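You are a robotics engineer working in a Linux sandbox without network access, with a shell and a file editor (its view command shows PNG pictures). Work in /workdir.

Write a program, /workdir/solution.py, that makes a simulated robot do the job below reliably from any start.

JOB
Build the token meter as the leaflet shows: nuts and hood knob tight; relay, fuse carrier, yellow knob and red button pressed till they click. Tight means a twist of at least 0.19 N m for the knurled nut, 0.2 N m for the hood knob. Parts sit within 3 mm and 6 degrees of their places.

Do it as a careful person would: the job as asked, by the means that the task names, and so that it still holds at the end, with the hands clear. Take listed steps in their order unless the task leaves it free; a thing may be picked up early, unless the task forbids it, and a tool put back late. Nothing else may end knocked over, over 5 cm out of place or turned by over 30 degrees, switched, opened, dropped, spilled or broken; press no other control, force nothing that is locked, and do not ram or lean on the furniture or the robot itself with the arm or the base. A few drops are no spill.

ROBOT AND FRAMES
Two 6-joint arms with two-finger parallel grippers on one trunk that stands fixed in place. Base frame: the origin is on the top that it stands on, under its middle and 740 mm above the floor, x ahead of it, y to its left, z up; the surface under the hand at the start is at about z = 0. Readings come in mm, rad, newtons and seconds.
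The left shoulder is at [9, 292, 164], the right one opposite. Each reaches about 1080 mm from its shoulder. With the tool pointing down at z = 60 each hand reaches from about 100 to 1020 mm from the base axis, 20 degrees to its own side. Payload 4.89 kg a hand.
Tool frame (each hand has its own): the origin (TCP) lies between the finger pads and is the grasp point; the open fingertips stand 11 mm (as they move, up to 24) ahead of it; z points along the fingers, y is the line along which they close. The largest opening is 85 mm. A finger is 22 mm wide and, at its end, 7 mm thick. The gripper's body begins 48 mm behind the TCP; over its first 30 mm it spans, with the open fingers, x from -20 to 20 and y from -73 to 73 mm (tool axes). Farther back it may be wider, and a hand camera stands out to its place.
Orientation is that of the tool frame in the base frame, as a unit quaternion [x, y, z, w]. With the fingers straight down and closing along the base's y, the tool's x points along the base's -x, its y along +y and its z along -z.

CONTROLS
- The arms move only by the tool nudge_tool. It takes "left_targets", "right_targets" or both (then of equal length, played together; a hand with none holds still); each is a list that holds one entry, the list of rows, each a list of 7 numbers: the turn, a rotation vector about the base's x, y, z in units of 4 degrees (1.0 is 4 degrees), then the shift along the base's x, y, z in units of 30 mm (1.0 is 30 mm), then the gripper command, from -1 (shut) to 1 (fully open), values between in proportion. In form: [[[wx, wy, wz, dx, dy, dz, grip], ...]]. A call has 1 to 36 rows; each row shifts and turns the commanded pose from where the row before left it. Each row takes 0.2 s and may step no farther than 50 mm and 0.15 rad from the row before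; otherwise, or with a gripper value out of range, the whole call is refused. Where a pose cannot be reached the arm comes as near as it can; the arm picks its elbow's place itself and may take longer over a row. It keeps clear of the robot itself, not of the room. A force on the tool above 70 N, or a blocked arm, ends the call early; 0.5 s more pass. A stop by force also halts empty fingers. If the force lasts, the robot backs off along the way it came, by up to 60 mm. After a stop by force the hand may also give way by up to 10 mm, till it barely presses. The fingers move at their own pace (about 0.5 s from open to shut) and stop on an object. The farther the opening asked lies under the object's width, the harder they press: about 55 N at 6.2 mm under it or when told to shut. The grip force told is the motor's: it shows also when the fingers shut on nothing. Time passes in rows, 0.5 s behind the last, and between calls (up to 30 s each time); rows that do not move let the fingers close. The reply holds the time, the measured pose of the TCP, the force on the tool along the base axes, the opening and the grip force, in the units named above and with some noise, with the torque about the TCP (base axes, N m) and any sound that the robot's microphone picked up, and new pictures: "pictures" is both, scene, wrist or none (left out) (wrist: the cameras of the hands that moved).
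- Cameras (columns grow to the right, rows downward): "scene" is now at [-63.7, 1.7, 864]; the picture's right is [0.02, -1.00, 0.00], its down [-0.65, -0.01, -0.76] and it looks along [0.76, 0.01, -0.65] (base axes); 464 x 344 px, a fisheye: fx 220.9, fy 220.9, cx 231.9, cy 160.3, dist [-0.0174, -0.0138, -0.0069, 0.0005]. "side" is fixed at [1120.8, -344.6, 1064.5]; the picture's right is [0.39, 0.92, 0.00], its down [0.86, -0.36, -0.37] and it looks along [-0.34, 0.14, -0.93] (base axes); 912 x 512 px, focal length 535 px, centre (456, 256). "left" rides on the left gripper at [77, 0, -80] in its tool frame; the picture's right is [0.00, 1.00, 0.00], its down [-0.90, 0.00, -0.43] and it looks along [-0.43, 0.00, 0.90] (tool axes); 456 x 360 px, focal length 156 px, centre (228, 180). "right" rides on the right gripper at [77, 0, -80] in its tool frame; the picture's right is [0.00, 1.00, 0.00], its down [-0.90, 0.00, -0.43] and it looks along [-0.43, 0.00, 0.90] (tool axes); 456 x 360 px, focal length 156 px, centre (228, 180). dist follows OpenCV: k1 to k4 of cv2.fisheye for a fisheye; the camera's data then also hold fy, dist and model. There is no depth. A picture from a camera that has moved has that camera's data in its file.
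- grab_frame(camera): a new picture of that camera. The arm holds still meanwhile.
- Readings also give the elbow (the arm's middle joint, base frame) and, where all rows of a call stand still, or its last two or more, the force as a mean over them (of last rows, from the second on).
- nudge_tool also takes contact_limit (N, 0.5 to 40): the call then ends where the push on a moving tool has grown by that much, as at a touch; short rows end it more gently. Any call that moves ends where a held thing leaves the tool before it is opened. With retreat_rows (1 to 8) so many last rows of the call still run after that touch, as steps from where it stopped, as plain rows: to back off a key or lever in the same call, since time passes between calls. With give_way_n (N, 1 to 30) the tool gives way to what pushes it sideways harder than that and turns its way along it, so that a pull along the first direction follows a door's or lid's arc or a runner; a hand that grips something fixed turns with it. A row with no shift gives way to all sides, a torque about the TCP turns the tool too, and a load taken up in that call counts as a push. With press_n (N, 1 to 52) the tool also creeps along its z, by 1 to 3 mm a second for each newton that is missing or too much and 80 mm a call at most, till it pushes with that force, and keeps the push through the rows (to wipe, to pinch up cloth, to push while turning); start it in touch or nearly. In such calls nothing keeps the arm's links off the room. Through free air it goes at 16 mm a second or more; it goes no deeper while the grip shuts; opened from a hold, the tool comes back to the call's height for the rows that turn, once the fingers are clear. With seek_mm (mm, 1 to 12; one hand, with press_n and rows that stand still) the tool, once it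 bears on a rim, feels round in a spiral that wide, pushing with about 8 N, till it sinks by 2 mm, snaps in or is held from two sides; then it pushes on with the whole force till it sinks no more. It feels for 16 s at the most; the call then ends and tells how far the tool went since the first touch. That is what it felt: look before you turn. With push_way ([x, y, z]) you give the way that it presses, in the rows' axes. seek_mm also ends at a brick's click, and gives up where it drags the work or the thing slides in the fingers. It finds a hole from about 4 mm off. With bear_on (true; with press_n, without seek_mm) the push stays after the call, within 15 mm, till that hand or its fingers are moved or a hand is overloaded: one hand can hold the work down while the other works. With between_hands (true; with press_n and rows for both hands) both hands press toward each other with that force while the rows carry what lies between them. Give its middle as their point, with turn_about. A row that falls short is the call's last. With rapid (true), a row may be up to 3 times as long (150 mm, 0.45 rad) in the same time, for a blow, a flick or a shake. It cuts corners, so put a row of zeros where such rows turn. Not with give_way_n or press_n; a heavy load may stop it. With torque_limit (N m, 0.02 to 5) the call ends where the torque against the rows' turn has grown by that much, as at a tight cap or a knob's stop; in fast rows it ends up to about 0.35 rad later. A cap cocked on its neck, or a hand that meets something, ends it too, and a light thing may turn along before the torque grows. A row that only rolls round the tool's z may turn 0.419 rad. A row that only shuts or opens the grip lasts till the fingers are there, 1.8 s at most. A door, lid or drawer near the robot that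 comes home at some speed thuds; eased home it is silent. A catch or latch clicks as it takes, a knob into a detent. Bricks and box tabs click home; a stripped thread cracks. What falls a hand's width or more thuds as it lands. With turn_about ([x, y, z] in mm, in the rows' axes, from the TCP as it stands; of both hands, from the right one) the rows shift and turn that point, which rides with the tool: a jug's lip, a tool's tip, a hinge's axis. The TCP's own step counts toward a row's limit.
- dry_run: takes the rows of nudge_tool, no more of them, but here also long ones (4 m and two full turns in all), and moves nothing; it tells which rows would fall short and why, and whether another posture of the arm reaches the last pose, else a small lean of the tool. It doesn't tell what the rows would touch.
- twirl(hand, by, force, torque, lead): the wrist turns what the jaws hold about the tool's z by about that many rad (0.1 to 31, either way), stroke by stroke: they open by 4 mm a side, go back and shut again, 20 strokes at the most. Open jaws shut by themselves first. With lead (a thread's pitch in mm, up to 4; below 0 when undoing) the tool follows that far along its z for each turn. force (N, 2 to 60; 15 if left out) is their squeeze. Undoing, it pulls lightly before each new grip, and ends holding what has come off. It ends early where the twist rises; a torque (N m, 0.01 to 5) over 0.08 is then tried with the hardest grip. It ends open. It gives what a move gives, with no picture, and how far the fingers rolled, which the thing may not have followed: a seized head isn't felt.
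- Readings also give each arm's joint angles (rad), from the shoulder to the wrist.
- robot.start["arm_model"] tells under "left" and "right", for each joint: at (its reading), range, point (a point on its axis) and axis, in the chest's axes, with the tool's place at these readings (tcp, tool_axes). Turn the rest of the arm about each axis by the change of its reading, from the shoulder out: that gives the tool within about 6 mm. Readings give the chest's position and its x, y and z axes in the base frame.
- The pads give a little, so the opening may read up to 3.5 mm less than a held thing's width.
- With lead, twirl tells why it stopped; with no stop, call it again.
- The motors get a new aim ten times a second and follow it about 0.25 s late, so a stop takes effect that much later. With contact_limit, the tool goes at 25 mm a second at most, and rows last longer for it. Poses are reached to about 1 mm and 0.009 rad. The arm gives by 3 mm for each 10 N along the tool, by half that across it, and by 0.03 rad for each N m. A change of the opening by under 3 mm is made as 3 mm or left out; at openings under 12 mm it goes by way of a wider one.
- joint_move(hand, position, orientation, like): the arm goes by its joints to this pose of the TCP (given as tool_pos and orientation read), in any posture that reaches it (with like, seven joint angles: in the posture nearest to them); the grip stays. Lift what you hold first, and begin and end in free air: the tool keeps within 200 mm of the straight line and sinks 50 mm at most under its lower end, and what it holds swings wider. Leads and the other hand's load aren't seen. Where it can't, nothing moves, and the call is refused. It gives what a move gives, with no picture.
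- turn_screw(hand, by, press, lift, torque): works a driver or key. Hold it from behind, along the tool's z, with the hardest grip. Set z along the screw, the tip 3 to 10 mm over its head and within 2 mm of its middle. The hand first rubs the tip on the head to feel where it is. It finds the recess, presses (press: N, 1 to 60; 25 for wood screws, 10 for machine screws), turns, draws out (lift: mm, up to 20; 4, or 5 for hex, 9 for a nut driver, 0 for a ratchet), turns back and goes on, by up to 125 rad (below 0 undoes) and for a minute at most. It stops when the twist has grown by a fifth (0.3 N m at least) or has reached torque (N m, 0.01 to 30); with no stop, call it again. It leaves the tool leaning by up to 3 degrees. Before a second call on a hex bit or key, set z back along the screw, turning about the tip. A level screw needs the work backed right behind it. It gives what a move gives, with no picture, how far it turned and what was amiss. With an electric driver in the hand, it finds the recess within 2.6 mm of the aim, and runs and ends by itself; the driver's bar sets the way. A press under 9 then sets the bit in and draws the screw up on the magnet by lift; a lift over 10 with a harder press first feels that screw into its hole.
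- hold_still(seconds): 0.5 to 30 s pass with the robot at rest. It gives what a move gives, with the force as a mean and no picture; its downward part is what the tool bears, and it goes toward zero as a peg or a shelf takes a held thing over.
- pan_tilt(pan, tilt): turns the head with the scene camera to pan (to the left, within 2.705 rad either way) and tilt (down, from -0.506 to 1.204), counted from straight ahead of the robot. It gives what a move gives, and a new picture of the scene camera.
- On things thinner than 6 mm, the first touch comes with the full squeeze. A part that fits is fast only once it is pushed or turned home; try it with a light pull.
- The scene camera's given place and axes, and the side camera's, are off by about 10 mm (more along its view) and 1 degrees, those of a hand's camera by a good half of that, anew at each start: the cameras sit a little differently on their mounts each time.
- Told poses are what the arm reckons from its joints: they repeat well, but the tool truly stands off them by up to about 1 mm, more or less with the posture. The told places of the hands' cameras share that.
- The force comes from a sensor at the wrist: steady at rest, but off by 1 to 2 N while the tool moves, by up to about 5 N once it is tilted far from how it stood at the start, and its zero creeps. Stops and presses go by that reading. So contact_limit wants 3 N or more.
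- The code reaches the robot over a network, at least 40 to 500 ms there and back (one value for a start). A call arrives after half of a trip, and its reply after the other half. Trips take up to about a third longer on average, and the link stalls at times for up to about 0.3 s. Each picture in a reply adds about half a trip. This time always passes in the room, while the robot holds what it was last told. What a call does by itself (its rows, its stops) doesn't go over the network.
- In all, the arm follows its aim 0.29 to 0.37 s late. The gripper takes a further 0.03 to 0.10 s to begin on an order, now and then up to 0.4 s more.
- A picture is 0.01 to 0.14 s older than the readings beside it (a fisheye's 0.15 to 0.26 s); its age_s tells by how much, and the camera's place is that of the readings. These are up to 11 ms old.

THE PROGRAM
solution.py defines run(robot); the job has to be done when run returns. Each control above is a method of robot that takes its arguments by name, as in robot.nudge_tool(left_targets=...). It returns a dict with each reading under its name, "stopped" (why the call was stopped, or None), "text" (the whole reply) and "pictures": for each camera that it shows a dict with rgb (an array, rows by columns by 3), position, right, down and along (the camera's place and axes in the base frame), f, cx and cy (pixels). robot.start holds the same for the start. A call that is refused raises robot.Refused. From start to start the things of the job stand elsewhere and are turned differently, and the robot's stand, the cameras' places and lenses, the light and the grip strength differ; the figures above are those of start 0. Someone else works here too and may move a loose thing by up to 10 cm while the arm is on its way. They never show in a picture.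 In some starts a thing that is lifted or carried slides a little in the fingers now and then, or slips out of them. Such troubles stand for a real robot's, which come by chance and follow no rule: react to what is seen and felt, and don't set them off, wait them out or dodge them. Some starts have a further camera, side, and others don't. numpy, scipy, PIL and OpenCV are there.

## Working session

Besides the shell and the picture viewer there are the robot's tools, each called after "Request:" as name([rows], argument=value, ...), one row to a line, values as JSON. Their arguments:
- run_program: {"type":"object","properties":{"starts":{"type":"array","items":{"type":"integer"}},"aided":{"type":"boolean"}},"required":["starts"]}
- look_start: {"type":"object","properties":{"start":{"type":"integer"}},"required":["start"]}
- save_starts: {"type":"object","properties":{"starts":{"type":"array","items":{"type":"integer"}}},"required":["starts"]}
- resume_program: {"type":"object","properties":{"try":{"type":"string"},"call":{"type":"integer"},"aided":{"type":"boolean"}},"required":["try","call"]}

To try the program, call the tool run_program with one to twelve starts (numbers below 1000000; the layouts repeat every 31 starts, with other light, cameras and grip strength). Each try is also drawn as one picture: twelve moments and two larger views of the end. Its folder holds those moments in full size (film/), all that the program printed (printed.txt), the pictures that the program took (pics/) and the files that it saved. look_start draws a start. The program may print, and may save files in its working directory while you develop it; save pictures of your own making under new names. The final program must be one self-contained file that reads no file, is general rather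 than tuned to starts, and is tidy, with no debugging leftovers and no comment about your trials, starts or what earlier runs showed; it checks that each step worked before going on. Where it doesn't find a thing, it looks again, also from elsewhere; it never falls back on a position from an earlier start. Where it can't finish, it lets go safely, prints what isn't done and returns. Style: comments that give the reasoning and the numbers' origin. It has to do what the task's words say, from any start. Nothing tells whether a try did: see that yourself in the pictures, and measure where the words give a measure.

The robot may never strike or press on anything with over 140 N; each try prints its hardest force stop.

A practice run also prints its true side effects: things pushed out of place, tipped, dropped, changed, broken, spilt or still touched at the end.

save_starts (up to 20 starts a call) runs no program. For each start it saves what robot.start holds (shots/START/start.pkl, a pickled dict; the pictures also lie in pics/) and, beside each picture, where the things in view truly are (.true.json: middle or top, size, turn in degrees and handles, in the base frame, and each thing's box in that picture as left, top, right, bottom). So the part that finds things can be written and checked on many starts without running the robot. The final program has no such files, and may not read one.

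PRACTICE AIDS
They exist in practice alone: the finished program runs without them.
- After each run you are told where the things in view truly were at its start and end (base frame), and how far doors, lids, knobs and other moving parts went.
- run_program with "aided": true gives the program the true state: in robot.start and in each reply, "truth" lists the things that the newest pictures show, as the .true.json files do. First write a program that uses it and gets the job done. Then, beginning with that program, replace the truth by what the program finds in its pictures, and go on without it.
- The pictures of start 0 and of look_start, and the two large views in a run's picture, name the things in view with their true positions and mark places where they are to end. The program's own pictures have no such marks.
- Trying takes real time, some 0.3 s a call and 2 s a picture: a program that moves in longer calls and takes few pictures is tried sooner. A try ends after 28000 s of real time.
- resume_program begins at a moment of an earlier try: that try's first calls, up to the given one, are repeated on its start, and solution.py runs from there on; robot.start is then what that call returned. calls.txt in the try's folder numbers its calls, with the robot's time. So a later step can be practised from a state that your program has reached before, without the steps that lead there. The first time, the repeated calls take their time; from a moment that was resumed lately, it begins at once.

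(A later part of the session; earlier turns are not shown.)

View /workdir/pics/m.png

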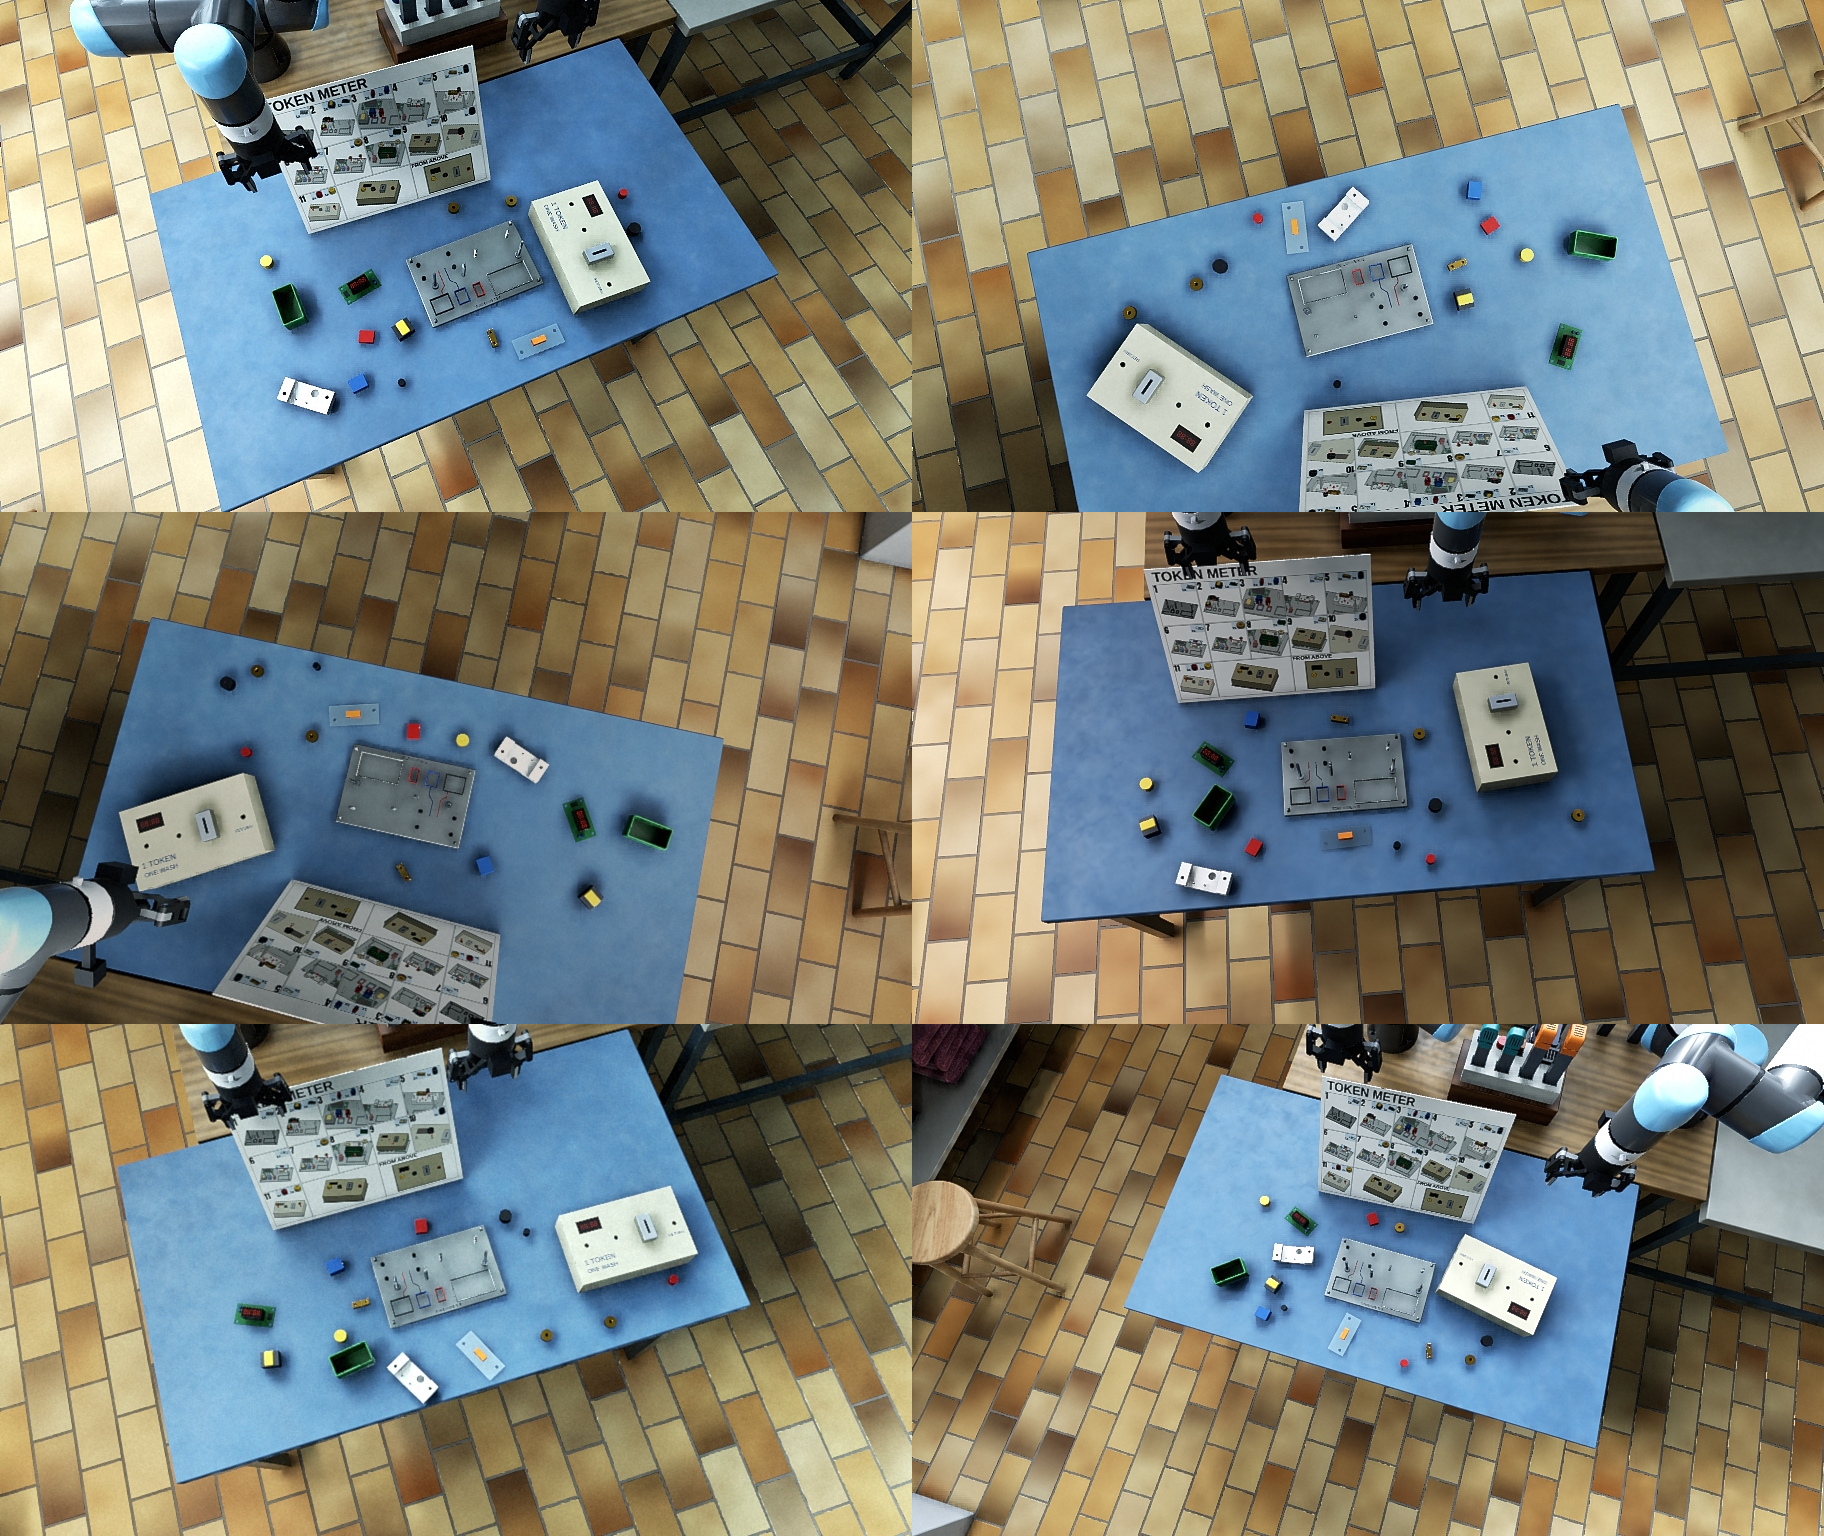

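```bash
cd /workdir; mkdir -p dev; cat > dev/base.py <<'E'
import math, pickle
import numpy as np
from scipy.spatial.transform import Rotation as Rot

DOWN = np.diag([-1.0, 1.0, -1.0])
def rz(a): return Rot.from_euler('z', a, degrees=True).as_matrix()
def ry(a): return Rot.from_euler('y', a, degrees=True).as_matrix()
def rx(a): return Rot.from_euler('x', a, degrees=True).as_matrix()

class Hand:
    def __init__(s, robot, side, r):
        s.robot, s.side = robot, side
        s.grip = 1.0
        s.read(r)
    def read(s, r):
        s.r = r
        s.p = np.array(r[s.side + '_tool_pos'], float)
        s.R = Rot.from_quat(r[s.side + '_orientation']).as_matrix()
        s.gap = r[s.side + '_finger_gap']
        s.F = np.array(r[s.side + '_ft_force'])
        s.q = np.array(r[s.side + '_joint angles'])
    def rows(s, p0, R0, p, R, step=40.0, rstep=0.13):
        d = np.asarray(p, float) - p0
        w = Rot.from_matrix(R @ R0.T).as_rotvec()
        n = max(1, math.ceil(np.linalg.norm(d) / step), math.ceil(np.linalg.norm(w) / rstep))
        return [list(np.degrees(w) / 4 / n) + list(d / 30 / n) + [s.grip] for _ in range(n)]
    def send(s, rows, **k):
        for i in range(0, len(rows), 36):
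            kk = dict(k)
            if i + 36 < len(rows): kk.pop('pictures', None)
            r = s.robot.nudge_tool(**{s.side + '_targets': [[list(map(float, x)) for x in rows[i:i + 36]]]}, **kk)
            s.read(r)
            if r['stopped']:
                print('STOPPED', r['stopped']); break
        return r
    def go(s, p, R=None, step=40.0, still=0, **k):
        R = s.R if R is None else R
        return s.send(s.rows(s.p, s.R, p, R, step) + [[0] * 6 + [s.grip]] * still, **k)

CAM = np.array([77.0, 0, -80.0])
def tool_for_cam(cpos, R):
    return np.asarray(cpos, float) - R @ CAM
E
cat > dev/e1.py <<'E'
def run(robot):
    h = Hand(robot, 'right', robot.start)
    r = h.go([720, -330, 330], DOWN); print(r['text'])
    h.go([740, -260, 300], rz(90) @ DOWN)
    r = h.go([760, -240, 300], rz(172) @ DOWN, pictures='wrist', still=2); print(r['text'])
    # leaflet: bottom edge middle about (582,-238,0), leaning back
    n = np.array([0.89, -0.06, 0.45]); up = np.array([-0.45, 0.03, 0.89]); side = np.array([0.07, 0.997, 0])
    o = np.array([582, -238, 0.])
    R = rz(174) @ ry(-25) @ DOWN
    for u, d, vs in [(170, 230, [0]), (235, 135, [-140, -45, 45, 140]), (150, 135, [140, 45, -45, -140]), (100, 150, [-130, 0, 130])]:
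        for v in vs:
            c = o + up * u + side * v + n * d + np.array([0,0,25])
            r = h.go(tool_for_cam(c, R), R, pictures='wrist', still=2)
            print(u, v, h.p, h.q, r['stopped'])
E
cat dev/base.py dev/e1.py > solution.py
python3 - <<'E'
exec(open('/workdir/dev/base.py').read())
n = np.array([0.89, -0.06, 0.45]); up = np.array([-0.45, 0.03, 0.89]); side = np.array([0.07, 0.997, 0]);o = np.array([582, -238, 0.])
R = rz(174) @ ry(-25) @ DOWN
print(R[:,2],R@np.array([-.43,0,.9]))
for u, d, vs in [(170, 230, [0]), (235, 135, [-140]), (150, 135, [140]), (100, 150, [-130])]:
    c = o + up * u + side * vs[0] + n * d+ np.array([0,0,25])
    p=tool_for_cam(c,R); print(c,p,(p-o)@n,(p+R@[-20,0,24]-o)@n)
E
```

```text
[-0.42030311  0.04417564 -0.90630779] [-0.76585027  0.08049411 -0.63395116]
[ 710.2 -246.7  279.8] [ 607.17234459 -235.87135707  239.83698319] 130.2023105430552 99.01887709980343
[ 586.6  -378.63  294.9 ] [ 483.57234459 -367.80135707  254.93698319] 34.90911054305516 3.725677099803397
[ 644.45 -102.02  219.25] [541.42234459 -91.19135707 179.28698319] 35.756510543055086 4.573077099803332
[ 661.4  -373.61  181.5 ] [ 558.37234459 -362.78135707  141.53698319] 50.14991054305513 18.966477099803363
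```

```bash
cd /workdir; sed -i 's/(235, 135,/(225, 170,/; s/(150, 135,/(130, 170,/; s/(100, 150,/(60, 175,/' dev/e1.py; cat dev/base.py dev/e1.py > solution.py
```

```text
(no output)
```

Request:
run_program(starts=[0])

```text
start 0: the program ran to its end; ended at 30 s after 15 calls; force stops 0; side effects: none; picture: runs/004_start0/film.png
truly, at the start (base frame, mm): timer board middle [723.0, -383.0, 13.0], turned 101.0 degrees; transformer middle [847.0, -331.0, 16.0], turned 103.0 degrees; token track middle [899.0, -547.0, 12.0], turned 51.0 degrees; gauge rail middle [930.0, -172.0, 6.0], turned -4.0 degrees; round magnet middle [943.0, -371.0, 9.0], turned 0.0 degrees; track cover middle [970.0, -89.0, 9.0], turned 89.0 degrees; cash cup middle [717.0, -526.0, 20.0], turned -177.0 degrees; meter hood middle [830.0, 85.0, 41.0], turned -3.0 degrees; relay middle [913.0, -449.0, 10.0], turned -85.0 degrees; fuse carrier middle [831.0, -405.0, 6.0], turned -115.0 degrees; knurled nut middle [665.0, -10.0, 8.0], turned -143.0 degrees; knurled nut middle [632.0, -134.0, 8.0], turned 57.0 degrees; hood knob middle [828.0, 209.0, 9.0], turned 165.0 degrees; minutes knob middle [601.0, -546.0, 9.0], turned 175.0 degrees; return button middle [742.0, 229.0, 9.0], turned -81.0 degrees; meter leaflet middle [486.0, -231.0, 133.0], turned 86.0 degrees
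truly, at the end (base frame, mm): timer board middle [723.0, -383.0, 13.0], turned 101.0 degrees; transformer middle [847.0, -331.0, 16.0], turned 103.0 degrees; token track middle [899.0, -547.0, 12.0], turned 51.0 degrees; gauge rail middle [930.0, -172.0, 6.0], turned -4.0 degrees; round magnet middle [943.0, -371.0, 9.0], turned 0.0 degrees; track cover middle [970.0, -89.0, 9.0], turned 89.0 degrees; cash cup middle [717.0, -526.0, 20.0], turned -177.0 degrees; meter hood middle [830.0, 85.0, 41.0], turned -3.0 degrees; relay middle [913.0, -449.0, 10.0], turned -85.0 degrees; fuse carrier middle [831.0, -405.0, 6.0], turned -115.0 degrees; knurled nut middle [665.0, -10.0, 8.0], turned -143.0 degrees; knurled nut middle [632.0, -134.0, 8.0], turned 57.0 degrees; hood knob middle [828.0, 209.0, 9.0], turned 165.0 degrees; minutes knob middle [601.0, -546.0, 9.0], turned 175.0 degrees; return button middle [742.0, 229.0, 9.0], turned -81.0 degrees; meter leaflet middle [486.0, -231.0, 133.0], turned 86.0 degrees
367, 1.59, 1.571, 0.377]
left_elbow: [145.1, 379.1, 577.8]
right_tool_pos: [720.1, -329.3, 329.5]
right_orientation: [0.0, 1.0, -0.001, -0.001]
right_ft_force: [0.8, 0.0, -0.4]
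right_moment: [-0.01, 0.12, -0.02]
right_finger_gap: 85.2
right_grip_force: 0.0
right_joint angles: [-0.066, 0.389, 0.0, 1.145, 1.532, 1.573, -0.066]
right_elbow: [221.1, -424.1, 557.1]
right joints allow a turn about the tool's z of: [3.142, -2.967]
chest position: [0.0, -0.1, 163.9]
chest axes: [[1.0, 0.0001, 0.0], [-0.0001, 1.0, 0.0], [0.0, 0.0, 1.0]]
head pan, tilt: [0.017, 0.703]
time_s: 8.7
left_tool_pos: [555.7, 78.9, 328.3]
left_orientation: [0.0, 1.0, 0.0, -0.001]
left_ft_force: [-0.1, -0.1, 0.2]
left_mean force: [0.03, -0.06, 0.02]
left_moment: [0.01, -0.02, -0.01]
left_finger_gap: 85.2
left_grip_force: 0.2
left_joint angles: [0.379, 0.225, 0.0, 1.367, 1.59, 1.571, 0.377]
left_elbow: [146.0, 378.9, 578.0]
right_tool_pos: [760.5, -240.3, 300.1]
right_orientation: [0.997, -0.071, -0.003, 0.001]
right_ft_force: [0.6, 0.4, -0.7]
right_mean force: [0.42, 0.13, -0.57]
right_moment: [-0.07, 0.07, -0.01]
right_finger_gap: 85.2
right_grip_force: 0.1
right_joint angles: [0.065, 0.545, 0.0, 0.988, 1.527, 1.573, -2.934]
right_elbow: [278.8, -399.0, 527.0]
right joints allow a turn about the tool's z of: [5.934, 0.0]
chest position: [0.0, -0.1, 163.9]
chest axes: [[1.0, 0.0, 0.0], [0.0, 1.0, 0.0], [0.0, 0.0, 1.0]]
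head pan, tilt: [0.017, 0.703]
170 0 [ 607.  -236.1  239.3] [ 0.059  0.429  0.     1.269  1.271  1.497 -2.993] None
225 -140 [ 565.7 -296.5  249.7] [-0.033  0.295  0.     1.428  1.293  1.546 -3.061] None
225 -45 [ 526.  -274.9  262. ] [ 2.000e-03  2.150e-01  0.000e+00  1.497e+00  1.274e+00  1.527e+00
 -3.042e+00] None
225 45 [ 532.4 -186.2  261.1] [ 0.15   0.288  0.     1.41   1.276  1.461 -2.909] None
225 140 [538.5 -90.8 262.2] [ 0.298  0.4    0.     1.26   1.255  1.403 -2.773] None
130 140 [582.2 -93.9 176.9] [ 0.276  0.527  0.     1.29   1.408  1.412 -2.794] None
130 45 [ 574.6 -188.6  177.5] [ 0.138  0.422  0.     1.443  1.442  1.468 -2.922] None
130 -45 [ 568.7 -278.5  177.1] [-0.007  0.353  0.     1.541  1.461  1.527 -3.053] None
130 -140 [ 567.6 -297.6  177.1] [-0.033  0.342  0.     1.553  1.464  1.552 -3.061] None
60 -130 [ 570.8 -304.5  170.1] [-0.045  0.358  0.     1.553  1.468  1.553 -3.065] None
60 0 [ 608.  -235.3  116.9] [ 0.061  0.513  0.     1.468  1.552  1.504 -2.988] None
60 130 [ 616.5 -106.4  117.2] [ 0.246  0.632  0.     1.279  1.497  1.428 -2.819] None
```

```bash
cd /workdir; ls runs/004_start0 runs/004_start0/pics; cat runs/004_start0/calls.txt | cut -c1-200; cat > dev/mont.py <<'E'
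import sys
from PIL import Image, ImageDraw
def mont(files,out,cols=2,scale=2,crop=None,rot=0):
    ims=[]
    for f in files:
        im=Image.open(f).convert('RGB')
        if crop: im=im.crop(crop)
        if rot: im=im.rotate(rot,expand=True)
        im=im.resize((int(im.width*scale),int(im.height*scale)),Image.LANCZOS)
        ImageDraw.Draw(im).text((3,3),f.split('/')[-1],fill=(255,255,0))
        ims.append(im)
    w=max(i.width for i in ims);h=max(i.height for i in ims)
    W=Image.new('RGB',(w*cols,h*((len(ims)+cols-1)//cols)))
    for i,im in enumerate(ims): W.paste(im,((i%cols)*w,(i//cols)*h))
    W.save(out)
if __name__=='__main__':
    mont(sys.argv[3:],'/workdir/pics/m.png',int(sys.argv[1]),float(sys.argv[2]))
E
python3 dev/mont.py 2 2 runs/004_start0/pics/00[1-4]_right.png
```

```text
runs/004_start0:
calls.txt
film
film.png
pics
printed.txt
solution.py

runs/004_start0/pics:
000_left.json
000_left.png
000_right.json
000_right.png
000_scene.json
000_scene.png
000_side.json
000_side.png
004_right.json
004_right.png
005_right.json
005_right.png
007_right.json
007_right.png
008_right.json
008_right.png
009_right.json
009_right.png
011_right.json
011_right.png
012_right.json
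012_right.png
013_right.json
013_right.png
015_right.json
015_right.png
016_right.json
016_right.png
017_right.json
017_right.png
018_right.json
018_right.png
020_right.json
020_right.png
1 1.8 s nudge_tool
2 5.2 s nudge_tool
3 8.7 s nudge_tool
4 11.0 s nudge_tool
5 12.5 s nudge_tool
6 14.2 s nudge_tool
7 16.1 s nudge_tool
8 18.0 s nudge_tool
9 19.9 s nudge_tool
10 21.8 s nudge_tool
11 23.7 s nudge_tool
12 24.9 s nudge_tool
13 25.9 s nudge_tool
14 27.9 s nudge_tool
15 30.0 s nudge_tool
```

View /workdir/pics/m.png

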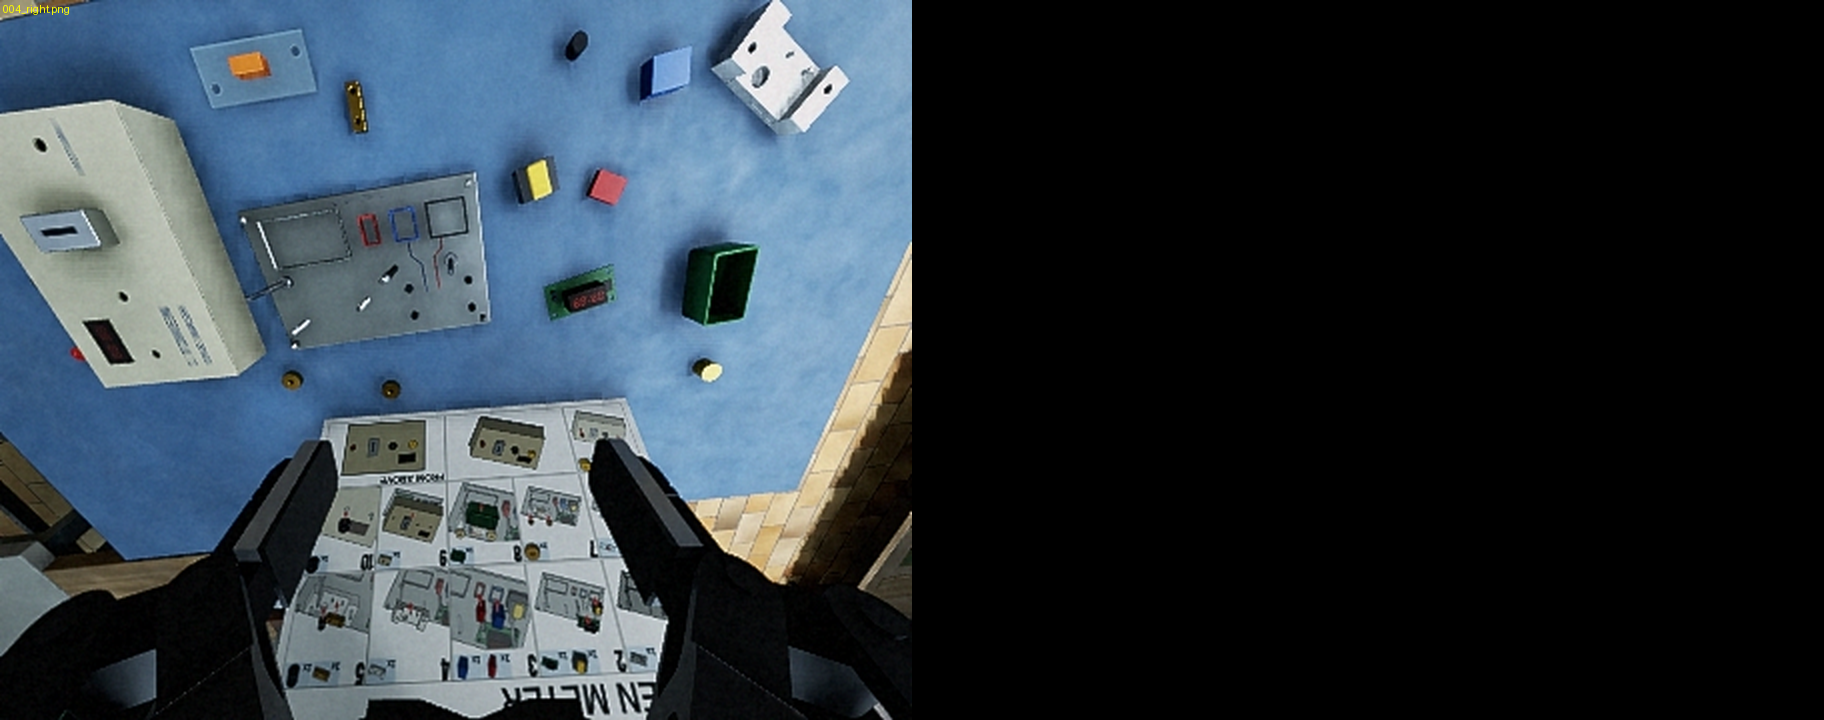

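```bash
cd /workdir; python3 -c "
import sys; sys.path.insert(0,'dev')
from mont import mont
mont(['runs/004_start0/pics/%03d_right.png'%i for i in (5,8,12,13)],'pics/m.png',2,2,rot=180)"
```

```text
(no output)
```

View /workdir/pics/m.png

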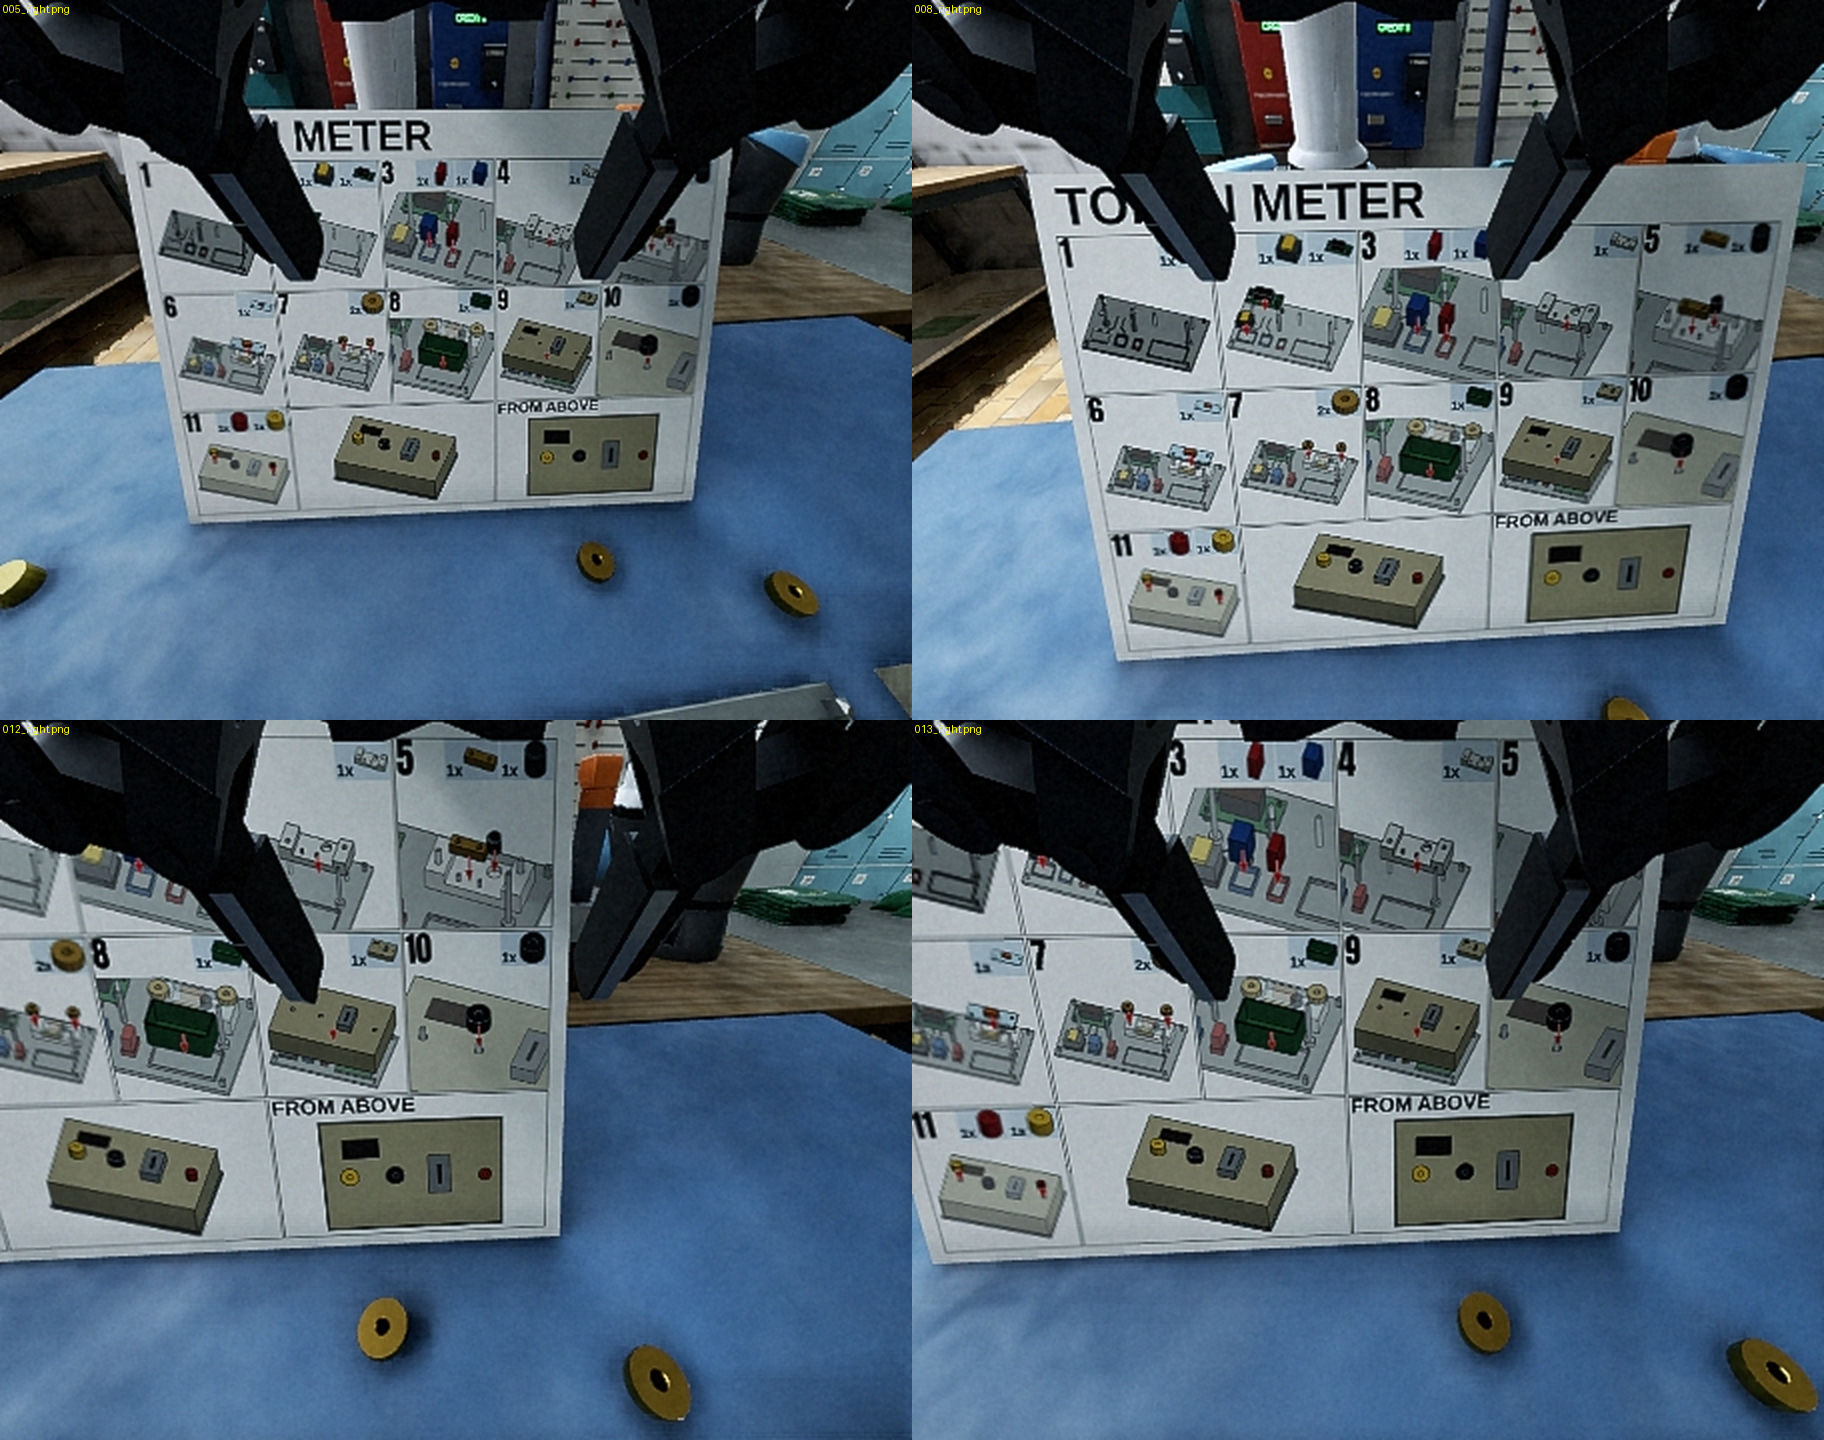

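```bash
cd /workdir; cat > dev/cam.py <<'E'
import json, numpy as np, cv2
def load(f):
    c=json.load(open(f.replace('.png','.json')))
    for k in ('position','right','down','along'): c[k]=np.array(c[k],float)
    c['rgb']=cv2.imread(f)[:,:,::-1].copy()
    return c
def ray(c,u,v):
    d=c['along']+c['right']*(u-c['cx'])/c['f']+c['down']*(v-c['cy'])/c['f']
    return d/np.linalg.norm(d)
def atz(c,u,v,z):
    d=ray(c,u,v); return c['position']+d*(z-c['position'][2])/d[2]
def proj(c,P):
    D=np.asarray(P,float)-c['position']
    z=D@c['along']
    return np.stack([c['cx']+c['f']*(D@c['right'])/z,c['cy']+c['f']*(D@c['down'])/z],-1)
def rect(c,o,ex,ey,w,h,s,interp=cv2.INTER_CUBIC):
    X,Y=np.meshgrid((np.arange(int(w*s))+.5)/s,(np.arange(int(h*s))+.5)/s)
    P=np.asarray(o,float)+X[...,None]*np.asarray(ex,float)+Y[...,None]*np.asarray(ey,float)
    uv=proj(c,P).astype(np.float32)-0.5
    return cv2.remap(c['rgb'],uv[...,0],uv[...,1],interp)
E
python3 - <<'E'
import sys; sys.path.insert(0,'/workdir/dev')
from cam import *
c=load('/workdir/runs/004_start0/pics/008_right.png')
for (X,Y),z in [((1027,176),265),((1806,163),265),((1118,660),2),((1727,623),2)]:
    print(atz(c,456-(X-912)/2,360-Y/2,z))
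E
```

```text
[ 368.45405664 -484.88945579  265.        ]
[376.75967367  91.06532641 265.        ]
[ 573.59463817 -455.33514046    2.        ]
[601.23400236 -14.49962549   2.        ]
```

```bash
cd /workdir; python3 - <<'E'
import sys; sys.path.insert(0,'/workdir/dev')
from cam import *
from scipy.optimize import least_squares
from scipy.spatial.transform import Rotation as Rot
c=load('/workdir/runs/004_start0/pics/008_right.png')
uv=np.array([[456-(X-912)/2,360-Y/2] for X,Y in [(1027,176),(1806,163),(1118,660),(1727,623)]])
def P(x):
    R=Rot.from_rotvec(x[:3]).as_matrix()
    return np.array([[0,-210,x[6]],[0,210,x[6]],[0,-210,0],[0,210,0]])@R.T+x[3:6]
r=least_squares(lambda x:(proj(c,P(x))-uv).ravel(),[0,-.4,0,580,-230,0,297])
print(r.x,np.degrees(r.x[:3]),r.fun,P(r.x))
E
```

```text
[-9.15020603e-03 -5.28012019e-01 -6.34991451e-02  5.89312925e+02
 -2.38821523e+02  1.64183883e+01  2.98683389e+02] [ -0.52426819 -30.25286022  -3.63823302] [-0.25495666 -0.16725262 -0.19033899  0.19632141  0.31653026 -0.17566508
  0.25411758  0.16517705] [[ 425.81070676 -440.90325941  272.81995497]
 [ 452.23138969  -21.74740529  276.03203726]
 [ 576.10258341 -448.39945043   14.81234719]
 [ 602.52326634  -29.24359632   18.02442947]]
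```

```bash
cd /workdir; python3 - <<'E'
import pickle,numpy as np
from scipy.spatial.transform import Rotation as Rot
for s in range(0,34,3):
    st=pickle.load(open(f'shots/{s}/start.pkl','rb'))
    o=[]
    for k in('left','right'):
        c=st['pictures'][k]; R=Rot.from_quat(st[k+'_orientation']).as_matrix()
        o.append((c['f'],c['cx'],c['cy'],c.get('dist'),np.round(R.T@(c['position']-st[k+'_tool_pos']),1).tolist(),np.round(R.T@c['along'],3).tolist()))
    print(s,o,st['pictures']['side']['f'],st['pictures']['scene']['f'])
E
cat > dev/e2.py <<'E'
def shot(h, name, cpos, R, log):
    r = h.go(tool_for_cam(cpos, R), R, pictures='wrist', still=3)
    log[name] = dict(r['pictures'][h.side], tp=h.p, tR=h.R, q=h.q)
    print(name, h.p.round(1), np.round(h.p - tool_for_cam(cpos, R), 1), r['stopped'])
def run(robot):
    log = {}
    h = Hand(robot, 'right', robot.start)
    h.go([680, -330, 330], DOWN)
    Y = rz(-3.6)
    n = Y @ np.array([0.866, 0, 0.5]); up = Y @ np.array([-0.5, 0, 0.866]); side = Y @ np.array([0, 1., 0])
    o = np.array([585, -238, 8.])
    R = Y @ ry(20) @ DOWN
    k = 0
    for u in (295, 250, 205, 160, 115):
        vs = [-135, 0, 135][::(1 if k % 2 == 0 else -1)]; k += 1
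        for v in vs:
            shot(h, f'L_{u}_{v}', o + up * u + side * v + n * 70, R, log)
    h.go(h.p + [60, 0, 100])
    # plate
    for nm, yaw, tilt, c in [('P0', 0, 0, (720, -140, 200)), ('P1', 0, 25, (790, -140, 215)), ('P2', 0, 15, (750, -200, 165)), ('P3', 0, 15, (750, -80, 165)),
                             ('P4', 0, 15, (820, -80, 165)), ('P5', 0, 15, (820, -200, 165)),
                             ('P6', 90, 0, (790, -270, 175)), ('P7', 170, 0, (890, -200, 175)), ('P8', 170, 0, (890, -100, 175)), ('P9', 0, 0, (690, -140, 175)), ('P10', -90, 0, (790, -40, 185))]:
        shot(h, nm, c, rz(yaw) @ ry(tilt) @ DOWN, log)
    pickle.dump(log, open('log.pkl', 'wb'))
E
cat dev/base.py dev/e2.py > solution.py
```

```text
0 [(156.4, 228.0, 180.0, None, [77.5, 0.5, -79.0], [-0.432, 0.001, 0.902]), (156.4, 228.0, 180.0, None, [77.4, 0.1, -79.7], [-0.431, 0.001, 0.902])] 534.6 220.9
3 [(156.4, 228.0, 180.0, None, [76.3, 0.3, -79.2], [-0.431, 0.002, 0.902]), (156.4, 228.0, 180.0, None, [77.0, 0.4, -79.9], [-0.43, 0.002, 0.903])] 703.4 220.9
6 [(156.4, 228.0, 180.0, None, [76.1, 0.3, -79.1], [-0.429, 0.0, 0.903]), (156.4, 228.0, 180.0, None, [76.8, 0.4, -79.9], [-0.429, 0.001, 0.903])] 552.6 220.9
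9 [(156.4, 228.0, 180.0, None, [77.1, -0.7, -79.4], [-0.43, -0.002, 0.903]), (156.4, 228.0, 180.0, None, [76.5, -0.2, -79.9], [-0.43, -0.001, 0.903])] 703.4 220.9
12 [(156.4, 228.0, 180.0, None, [76.8, -0.3, -79.4], [-0.431, 0.0, 0.902]), (156.4, 228.0, 180.0, None, [76.5, 0.0, -79.8], [-0.431, 0.0, 0.902])] 532.9 220.9
15 [(156.4, 228.0, 180.0, None, [76.2, 0.7, -79.1], [-0.428, -0.002, 0.904]), (156.4, 228.0, 180.0, None, [77.0, 0.5, -80.0], [-0.43, -0.0, 0.903])] 518.9 220.9
18 [(156.4, 228.0, 180.0, None, [77.1, -0.3, -79.0], [-0.429, -0.002, 0.903]), (156.4, 228.0, 180.0, None, [76.4, -0.4, -79.8], [-0.429, -0.0, 0.903])] 564.9 220.9
21 [(156.4, 228.0, 180.0, None, [76.5, 0.5, -79.4], [-0.43, -0.0, 0.903]), (156.4, 228.0, 180.0, None, [77.4, 0.4, -79.8], [-0.43, -0.002, 0.903])] 602.2 220.9
24 [(156.4, 228.0, 180.0, None, [76.6, -1.0, -79.2], [-0.431, -0.001, 0.902]), (156.4, 228.0, 180.0, None, [76.7, -0.4, -79.9], [-0.431, 0.001, 0.902])] 506.7 220.9
27 [(156.4, 228.0, 180.0, None, [77.3, 0.7, -79.2], [-0.429, -0.002, 0.903]), (156.4, 228.0, 180.0, None, [77.6, -0.3, -79.9], [-0.43, -0.002, 0.903])] 550.9 220.9
30 [(156.4, 228.0, 180.0, None, [76.6, 0.8, -79.3], [-0.429, 0.001, 0.903]), (156.4, 228.0, 180.0, None, [77.3, 0.3, -79.8], [-0.429, 0.0, 0.903])] 625.1 220.9
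33 [(156.4, 228.0, 180.0, None, [76.9, 0.5, -79.5], [-0.43, 0.001, 0.903]), (156.4, 228.0, 180.0, None, [77.5, 0.4, -79.7], [-0.43, -0.0, 0.903])] 703.4 220.9
```

Request:
run_program(starts=[0])

```text
start 0: the program ran to its end; ended at 70 s after 28 calls; force stops 0; side effects: none; picture: runs/005_start0/film.png
truly, at the start (base frame, mm): timer board middle [723.0, -383.0, 13.0], turned 101.0 degrees; transformer middle [847.0, -331.0, 16.0], turned 103.0 degrees; token track middle [899.0, -547.0, 12.0], turned 51.0 degrees; gauge rail middle [930.0, -172.0, 6.0], turned -4.0 degrees; round magnet middle [943.0, -371.0, 9.0], turned 0.0 degrees; track cover middle [970.0, -89.0, 9.0], turned 89.0 degrees; cash cup middle [717.0, -526.0, 20.0], turned -177.0 degrees; meter hood middle [830.0, 85.0, 41.0], turned -3.0 degrees; relay middle [913.0, -449.0, 10.0], turned -85.0 degrees; fuse carrier middle [831.0, -405.0, 6.0], turned -115.0 degrees; knurled nut middle [665.0, -10.0, 8.0], turned -143.0 degrees; knurled nut middle [632.0, -134.0, 8.0], turned 57.0 degrees; hood knob middle [828.0, 209.0, 9.0], turned 165.0 degrees; minutes knob middle [601.0, -546.0, 9.0], turned 175.0 degrees; return button middle [742.0, 229.0, 9.0], turned -81.0 degrees; meter leaflet middle [486.0, -231.0, 133.0], turned 86.0 degrees
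truly, at the end (base frame, mm): timer board middle [723.0, -383.0, 13.0], turned 101.0 degrees; transformer middle [847.0, -331.0, 16.0], turned 103.0 degrees; token track middle [899.0, -547.0, 12.0], turned 51.0 degrees; gauge rail middle [930.0, -172.0, 6.0], turned -4.0 degrees; round magnet middle [943.0, -371.0, 9.0], turned 0.0 degrees; track cover middle [970.0, -89.0, 9.0], turned 89.0 degrees; cash cup middle [717.0, -526.0, 20.0], turned -177.0 degrees; meter hood middle [830.0, 85.0, 41.0], turned -3.0 degrees; relay middle [913.0, -449.0, 10.0], turned -85.0 degrees; fuse carrier middle [831.0, -405.0, 6.0], turned -115.0 degrees; knurled nut middle [665.0, -10.0, 8.0], turned -143.0 degrees; knurled nut middle [632.0, -134.0, 8.0], turned 57.0 degrees; hood knob middle [828.0, 209.0, 9.0], turned 165.0 degrees; minutes knob middle [601.0, -546.0, 9.0], turned 175.0 degrees; return button middle [742.0, 229.0, 9.0], turned -81.0 degrees; meter back plate middle [785.0, -150.0, 42.0], turned 90.0 degrees
L_295_-135 [ 534.4 -370.8  197.1] [-0.3 -0.7  0.1] None
L_295_0 [ 543.2 -235.3  197.2] [0.  0.1 0.2] None
L_295_135 [ 551.7 -100.2  196.7] [ 0.   0.4 -0.3] None
L_250_135 [ 574.  -102.   157.7] [-0.1  0.  -0.3] None
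L_250_0 [ 566.  -236.9  158.3] [ 0.3 -0.1  0.3] None
L_250_-135 [ 557.2 -372.   157.8] [ 0.  -0.5 -0.2] None
L_205_-135 [ 579.4 -372.2  119.2] [-0.2  0.7  0.2] None
L_205_0 [ 588.1 -238.5  119.2] [-0.  -0.3  0.2] None
L_205_135 [ 596.3 -103.5  119.4] [-0.3 -0.   0.4] None
L_160_135 [ 619.4 -104.9   79.4] [ 0.4 -0.  -0.6] None
L_160_0 [ 610.2 -239.7   80.4] [-0.4 -0.1  0.4] None
L_160_-135 [ 602.1 -374.6   80.2] [ 0.  -0.3  0.2] None
L_115_-135 [ 625.2 -375.7   40.9] [ 0.7  0.1 -0.2] None
L_115_0 [ 633.  -240.9   40.9] [-0.   0.1 -0.2] None
L_115_135 [ 641.2 -105.8   41. ] [-0.3  0.5 -0.1] None
P0 [ 797.7 -140.   119.9] [ 0.7  0.  -0.1] None
STOPPED stopped in row 5 (right hand): the arm was blocked (upper arm on something outside); the commanded pose is now the measured one
P1 [ 819.6 -140.2  128.2] [-6.4 -0.2 18.2] stopped in row 5 (right hand): the arm was blocked (upper arm on something outside); the commanded pose is now the measured one
P2 [ 803.4 -200.    67.8] [-0.3  0.   0. ] None
P3 [803.8 -80.   67.2] [ 0.1  0.  -0.6] None
STOPPED stopped in row 2 (right hand): the arm was blocked (upper arm on something outside); the commanded pose is now the measured one
P4 [812.7 -78.7  84.7] [-61.    1.3  16.9] stopped in row 2 (right hand): the arm was blocked (upper arm on something outside); the commanded pose is now the measured one
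STOPPED stopped in row 5 (right hand): the arm was blocked (upper arm on something outside); the commanded pose is now the measured one
P5 [ 843.6 -148.6   95.5] [-30.1  51.4  27.7] stopped in row 5 (right hand): the arm was blocked (upper arm on something outside); the commanded pose is now the measured one
P6 [ 790.6 -192.5   95.8] [0.6 0.5 0.8] None
P7 [ 813.5 -187.8   94.6] [-0.7 -1.2 -0.4] None
P8 [813.9 -86.   94.7] [-0.3  0.6 -0.3] None
P9 [ 767.6 -139.4   94.6] [ 0.6  0.6 -0.4] None
P10 [ 789.8 -116.6  105.2] [-0.2  0.4  0.2] None
```

View /workdir/runs/005_start0/film.png

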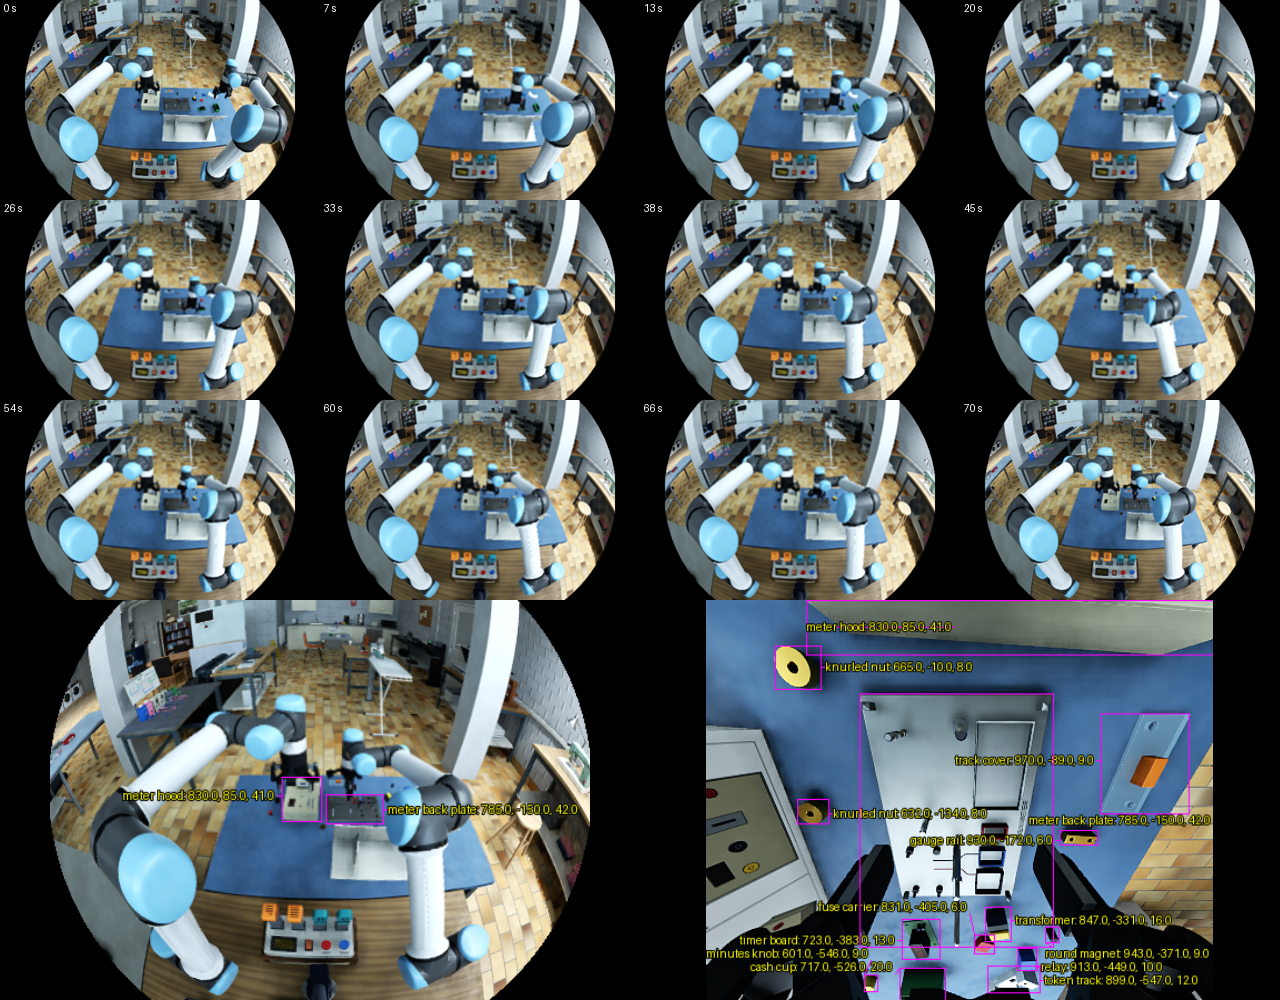

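```bash
cd /workdir; ls runs/005_start0 runs/005_start0/film; cat runs/005_start0/calls.txt | tail -14; python3 - <<'E'
import pickle,numpy as np
np.set_printoptions(precision=3,suppress=True)
L=pickle.load(open('/workdir/runs/005_start0/log.pkl','rb'))
for k,v in L.items():
    if k[0]=='P': print(k,v['tp'],v['q'])
E
```

```text
runs/005_start0:
calls.txt
film
film.png
log.pkl
pics
printed.txt
solution.py

runs/005_start0/film:
00_0s.png
01_7s.png
02_13s.png
03_20s.png
04_26s.png
05_33s.png
06_38s.png
07_45s.png
08_54s.png
09_60s.png
10_66s.png
11_70s.png
15 32.6 s nudge_tool
16 34.9 s nudge_tool
17 36.4 s nudge_tool
18 38.5 s nudge_tool
19 41.0 s nudge_tool
20 43.1 s nudge_tool
21 45.4 s nudge_tool
22 47.4 s nudge_tool
23 49.8 s nudge_tool
24 54.1 s nudge_tool
25 57.8 s nudge_tool
26 59.9 s nudge_tool
27 66.0 s nudge_tool
28 70.1 s nudge_tool
P0 [ 797.7 -140.   119.9] [0.192 0.782 0.    1.056 1.838 1.569 0.188]
P1 [ 819.6 -140.2  128.2] [0.171 1.114 0.    0.363 1.178 1.518 0.169]
P2 [ 803.4 -200.    67.8] [0.105 0.951 0.    0.836 1.524 1.543 0.098]
P3 [803.8 -80.   67.2] [0.246 1.094 0.    0.559 1.398 1.51  0.243]
P4 [812.7 -78.7  84.7] [0.244 1.126 0.    0.452 1.33  1.51  0.241]
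P5 [ 843.6 -148.6   95.5] [0.159 1.138 0.    0.401 1.299 1.529 0.157]
P6 [ 790.6 -192.5   95.8] [ 0.124  0.74   0.     1.197  1.939  1.567 -1.442]
P7 [ 813.5 -187.8   94.6] [ 0.129  0.801  0.     1.089  1.888  1.574 -2.836]
P8 [813.9 -86.   94.7] [ 0.253  0.894  0.     0.922  1.822  1.567 -2.712]
P9 [ 767.6 -139.4   94.6] [0.202 0.73  0.    1.218 1.957 1.574 0.201]
P10 [ 789.8 -116.6  105.2] [0.223 0.794 0.    1.075 1.874 1.571 1.789]
```

```bash
cd /workdir; python3 -c "
import sys; sys.path.insert(0,'dev')
from mont import mont
mont(['runs/005_start0/film/%s.png'%i for i in ('06_38s','07_45s','08_54s','09_60s')],'pics/m.png',2,3,crop=(180,90,420,300))"
python3 - <<'E'
import sys,pickle; sys.path.insert(0,'/workdir/dev')
from cam import *
L=pickle.load(open('/workdir/runs/005_start0/log.pkl','rb'))
from scipy.spatial.transform import Rotation as Rot
Y=Rot.from_euler('z',-3.6,degrees=True).as_matrix()
n = Y @ np.array([0.866, 0, 0.5]); up = Y @ np.array([-0.5, 0, 0.866]); side = Y @ np.array([0, 1., 0]);o = np.array([585, -238, 8.])
rows=[]
for u in (295,250,205,160,115):
    rows.append(np.hstack([rect(L[f'L_{u}_{v}'],o+up*(u-22)+side*(v-72),side,-up,144,62,4.2) for v in (-135,0,135)]))
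cv2.imwrite('/workdir/pics/leaf.png',np.vstack(rows)[:,:,::-1])
E
```

```text
(no output)
```

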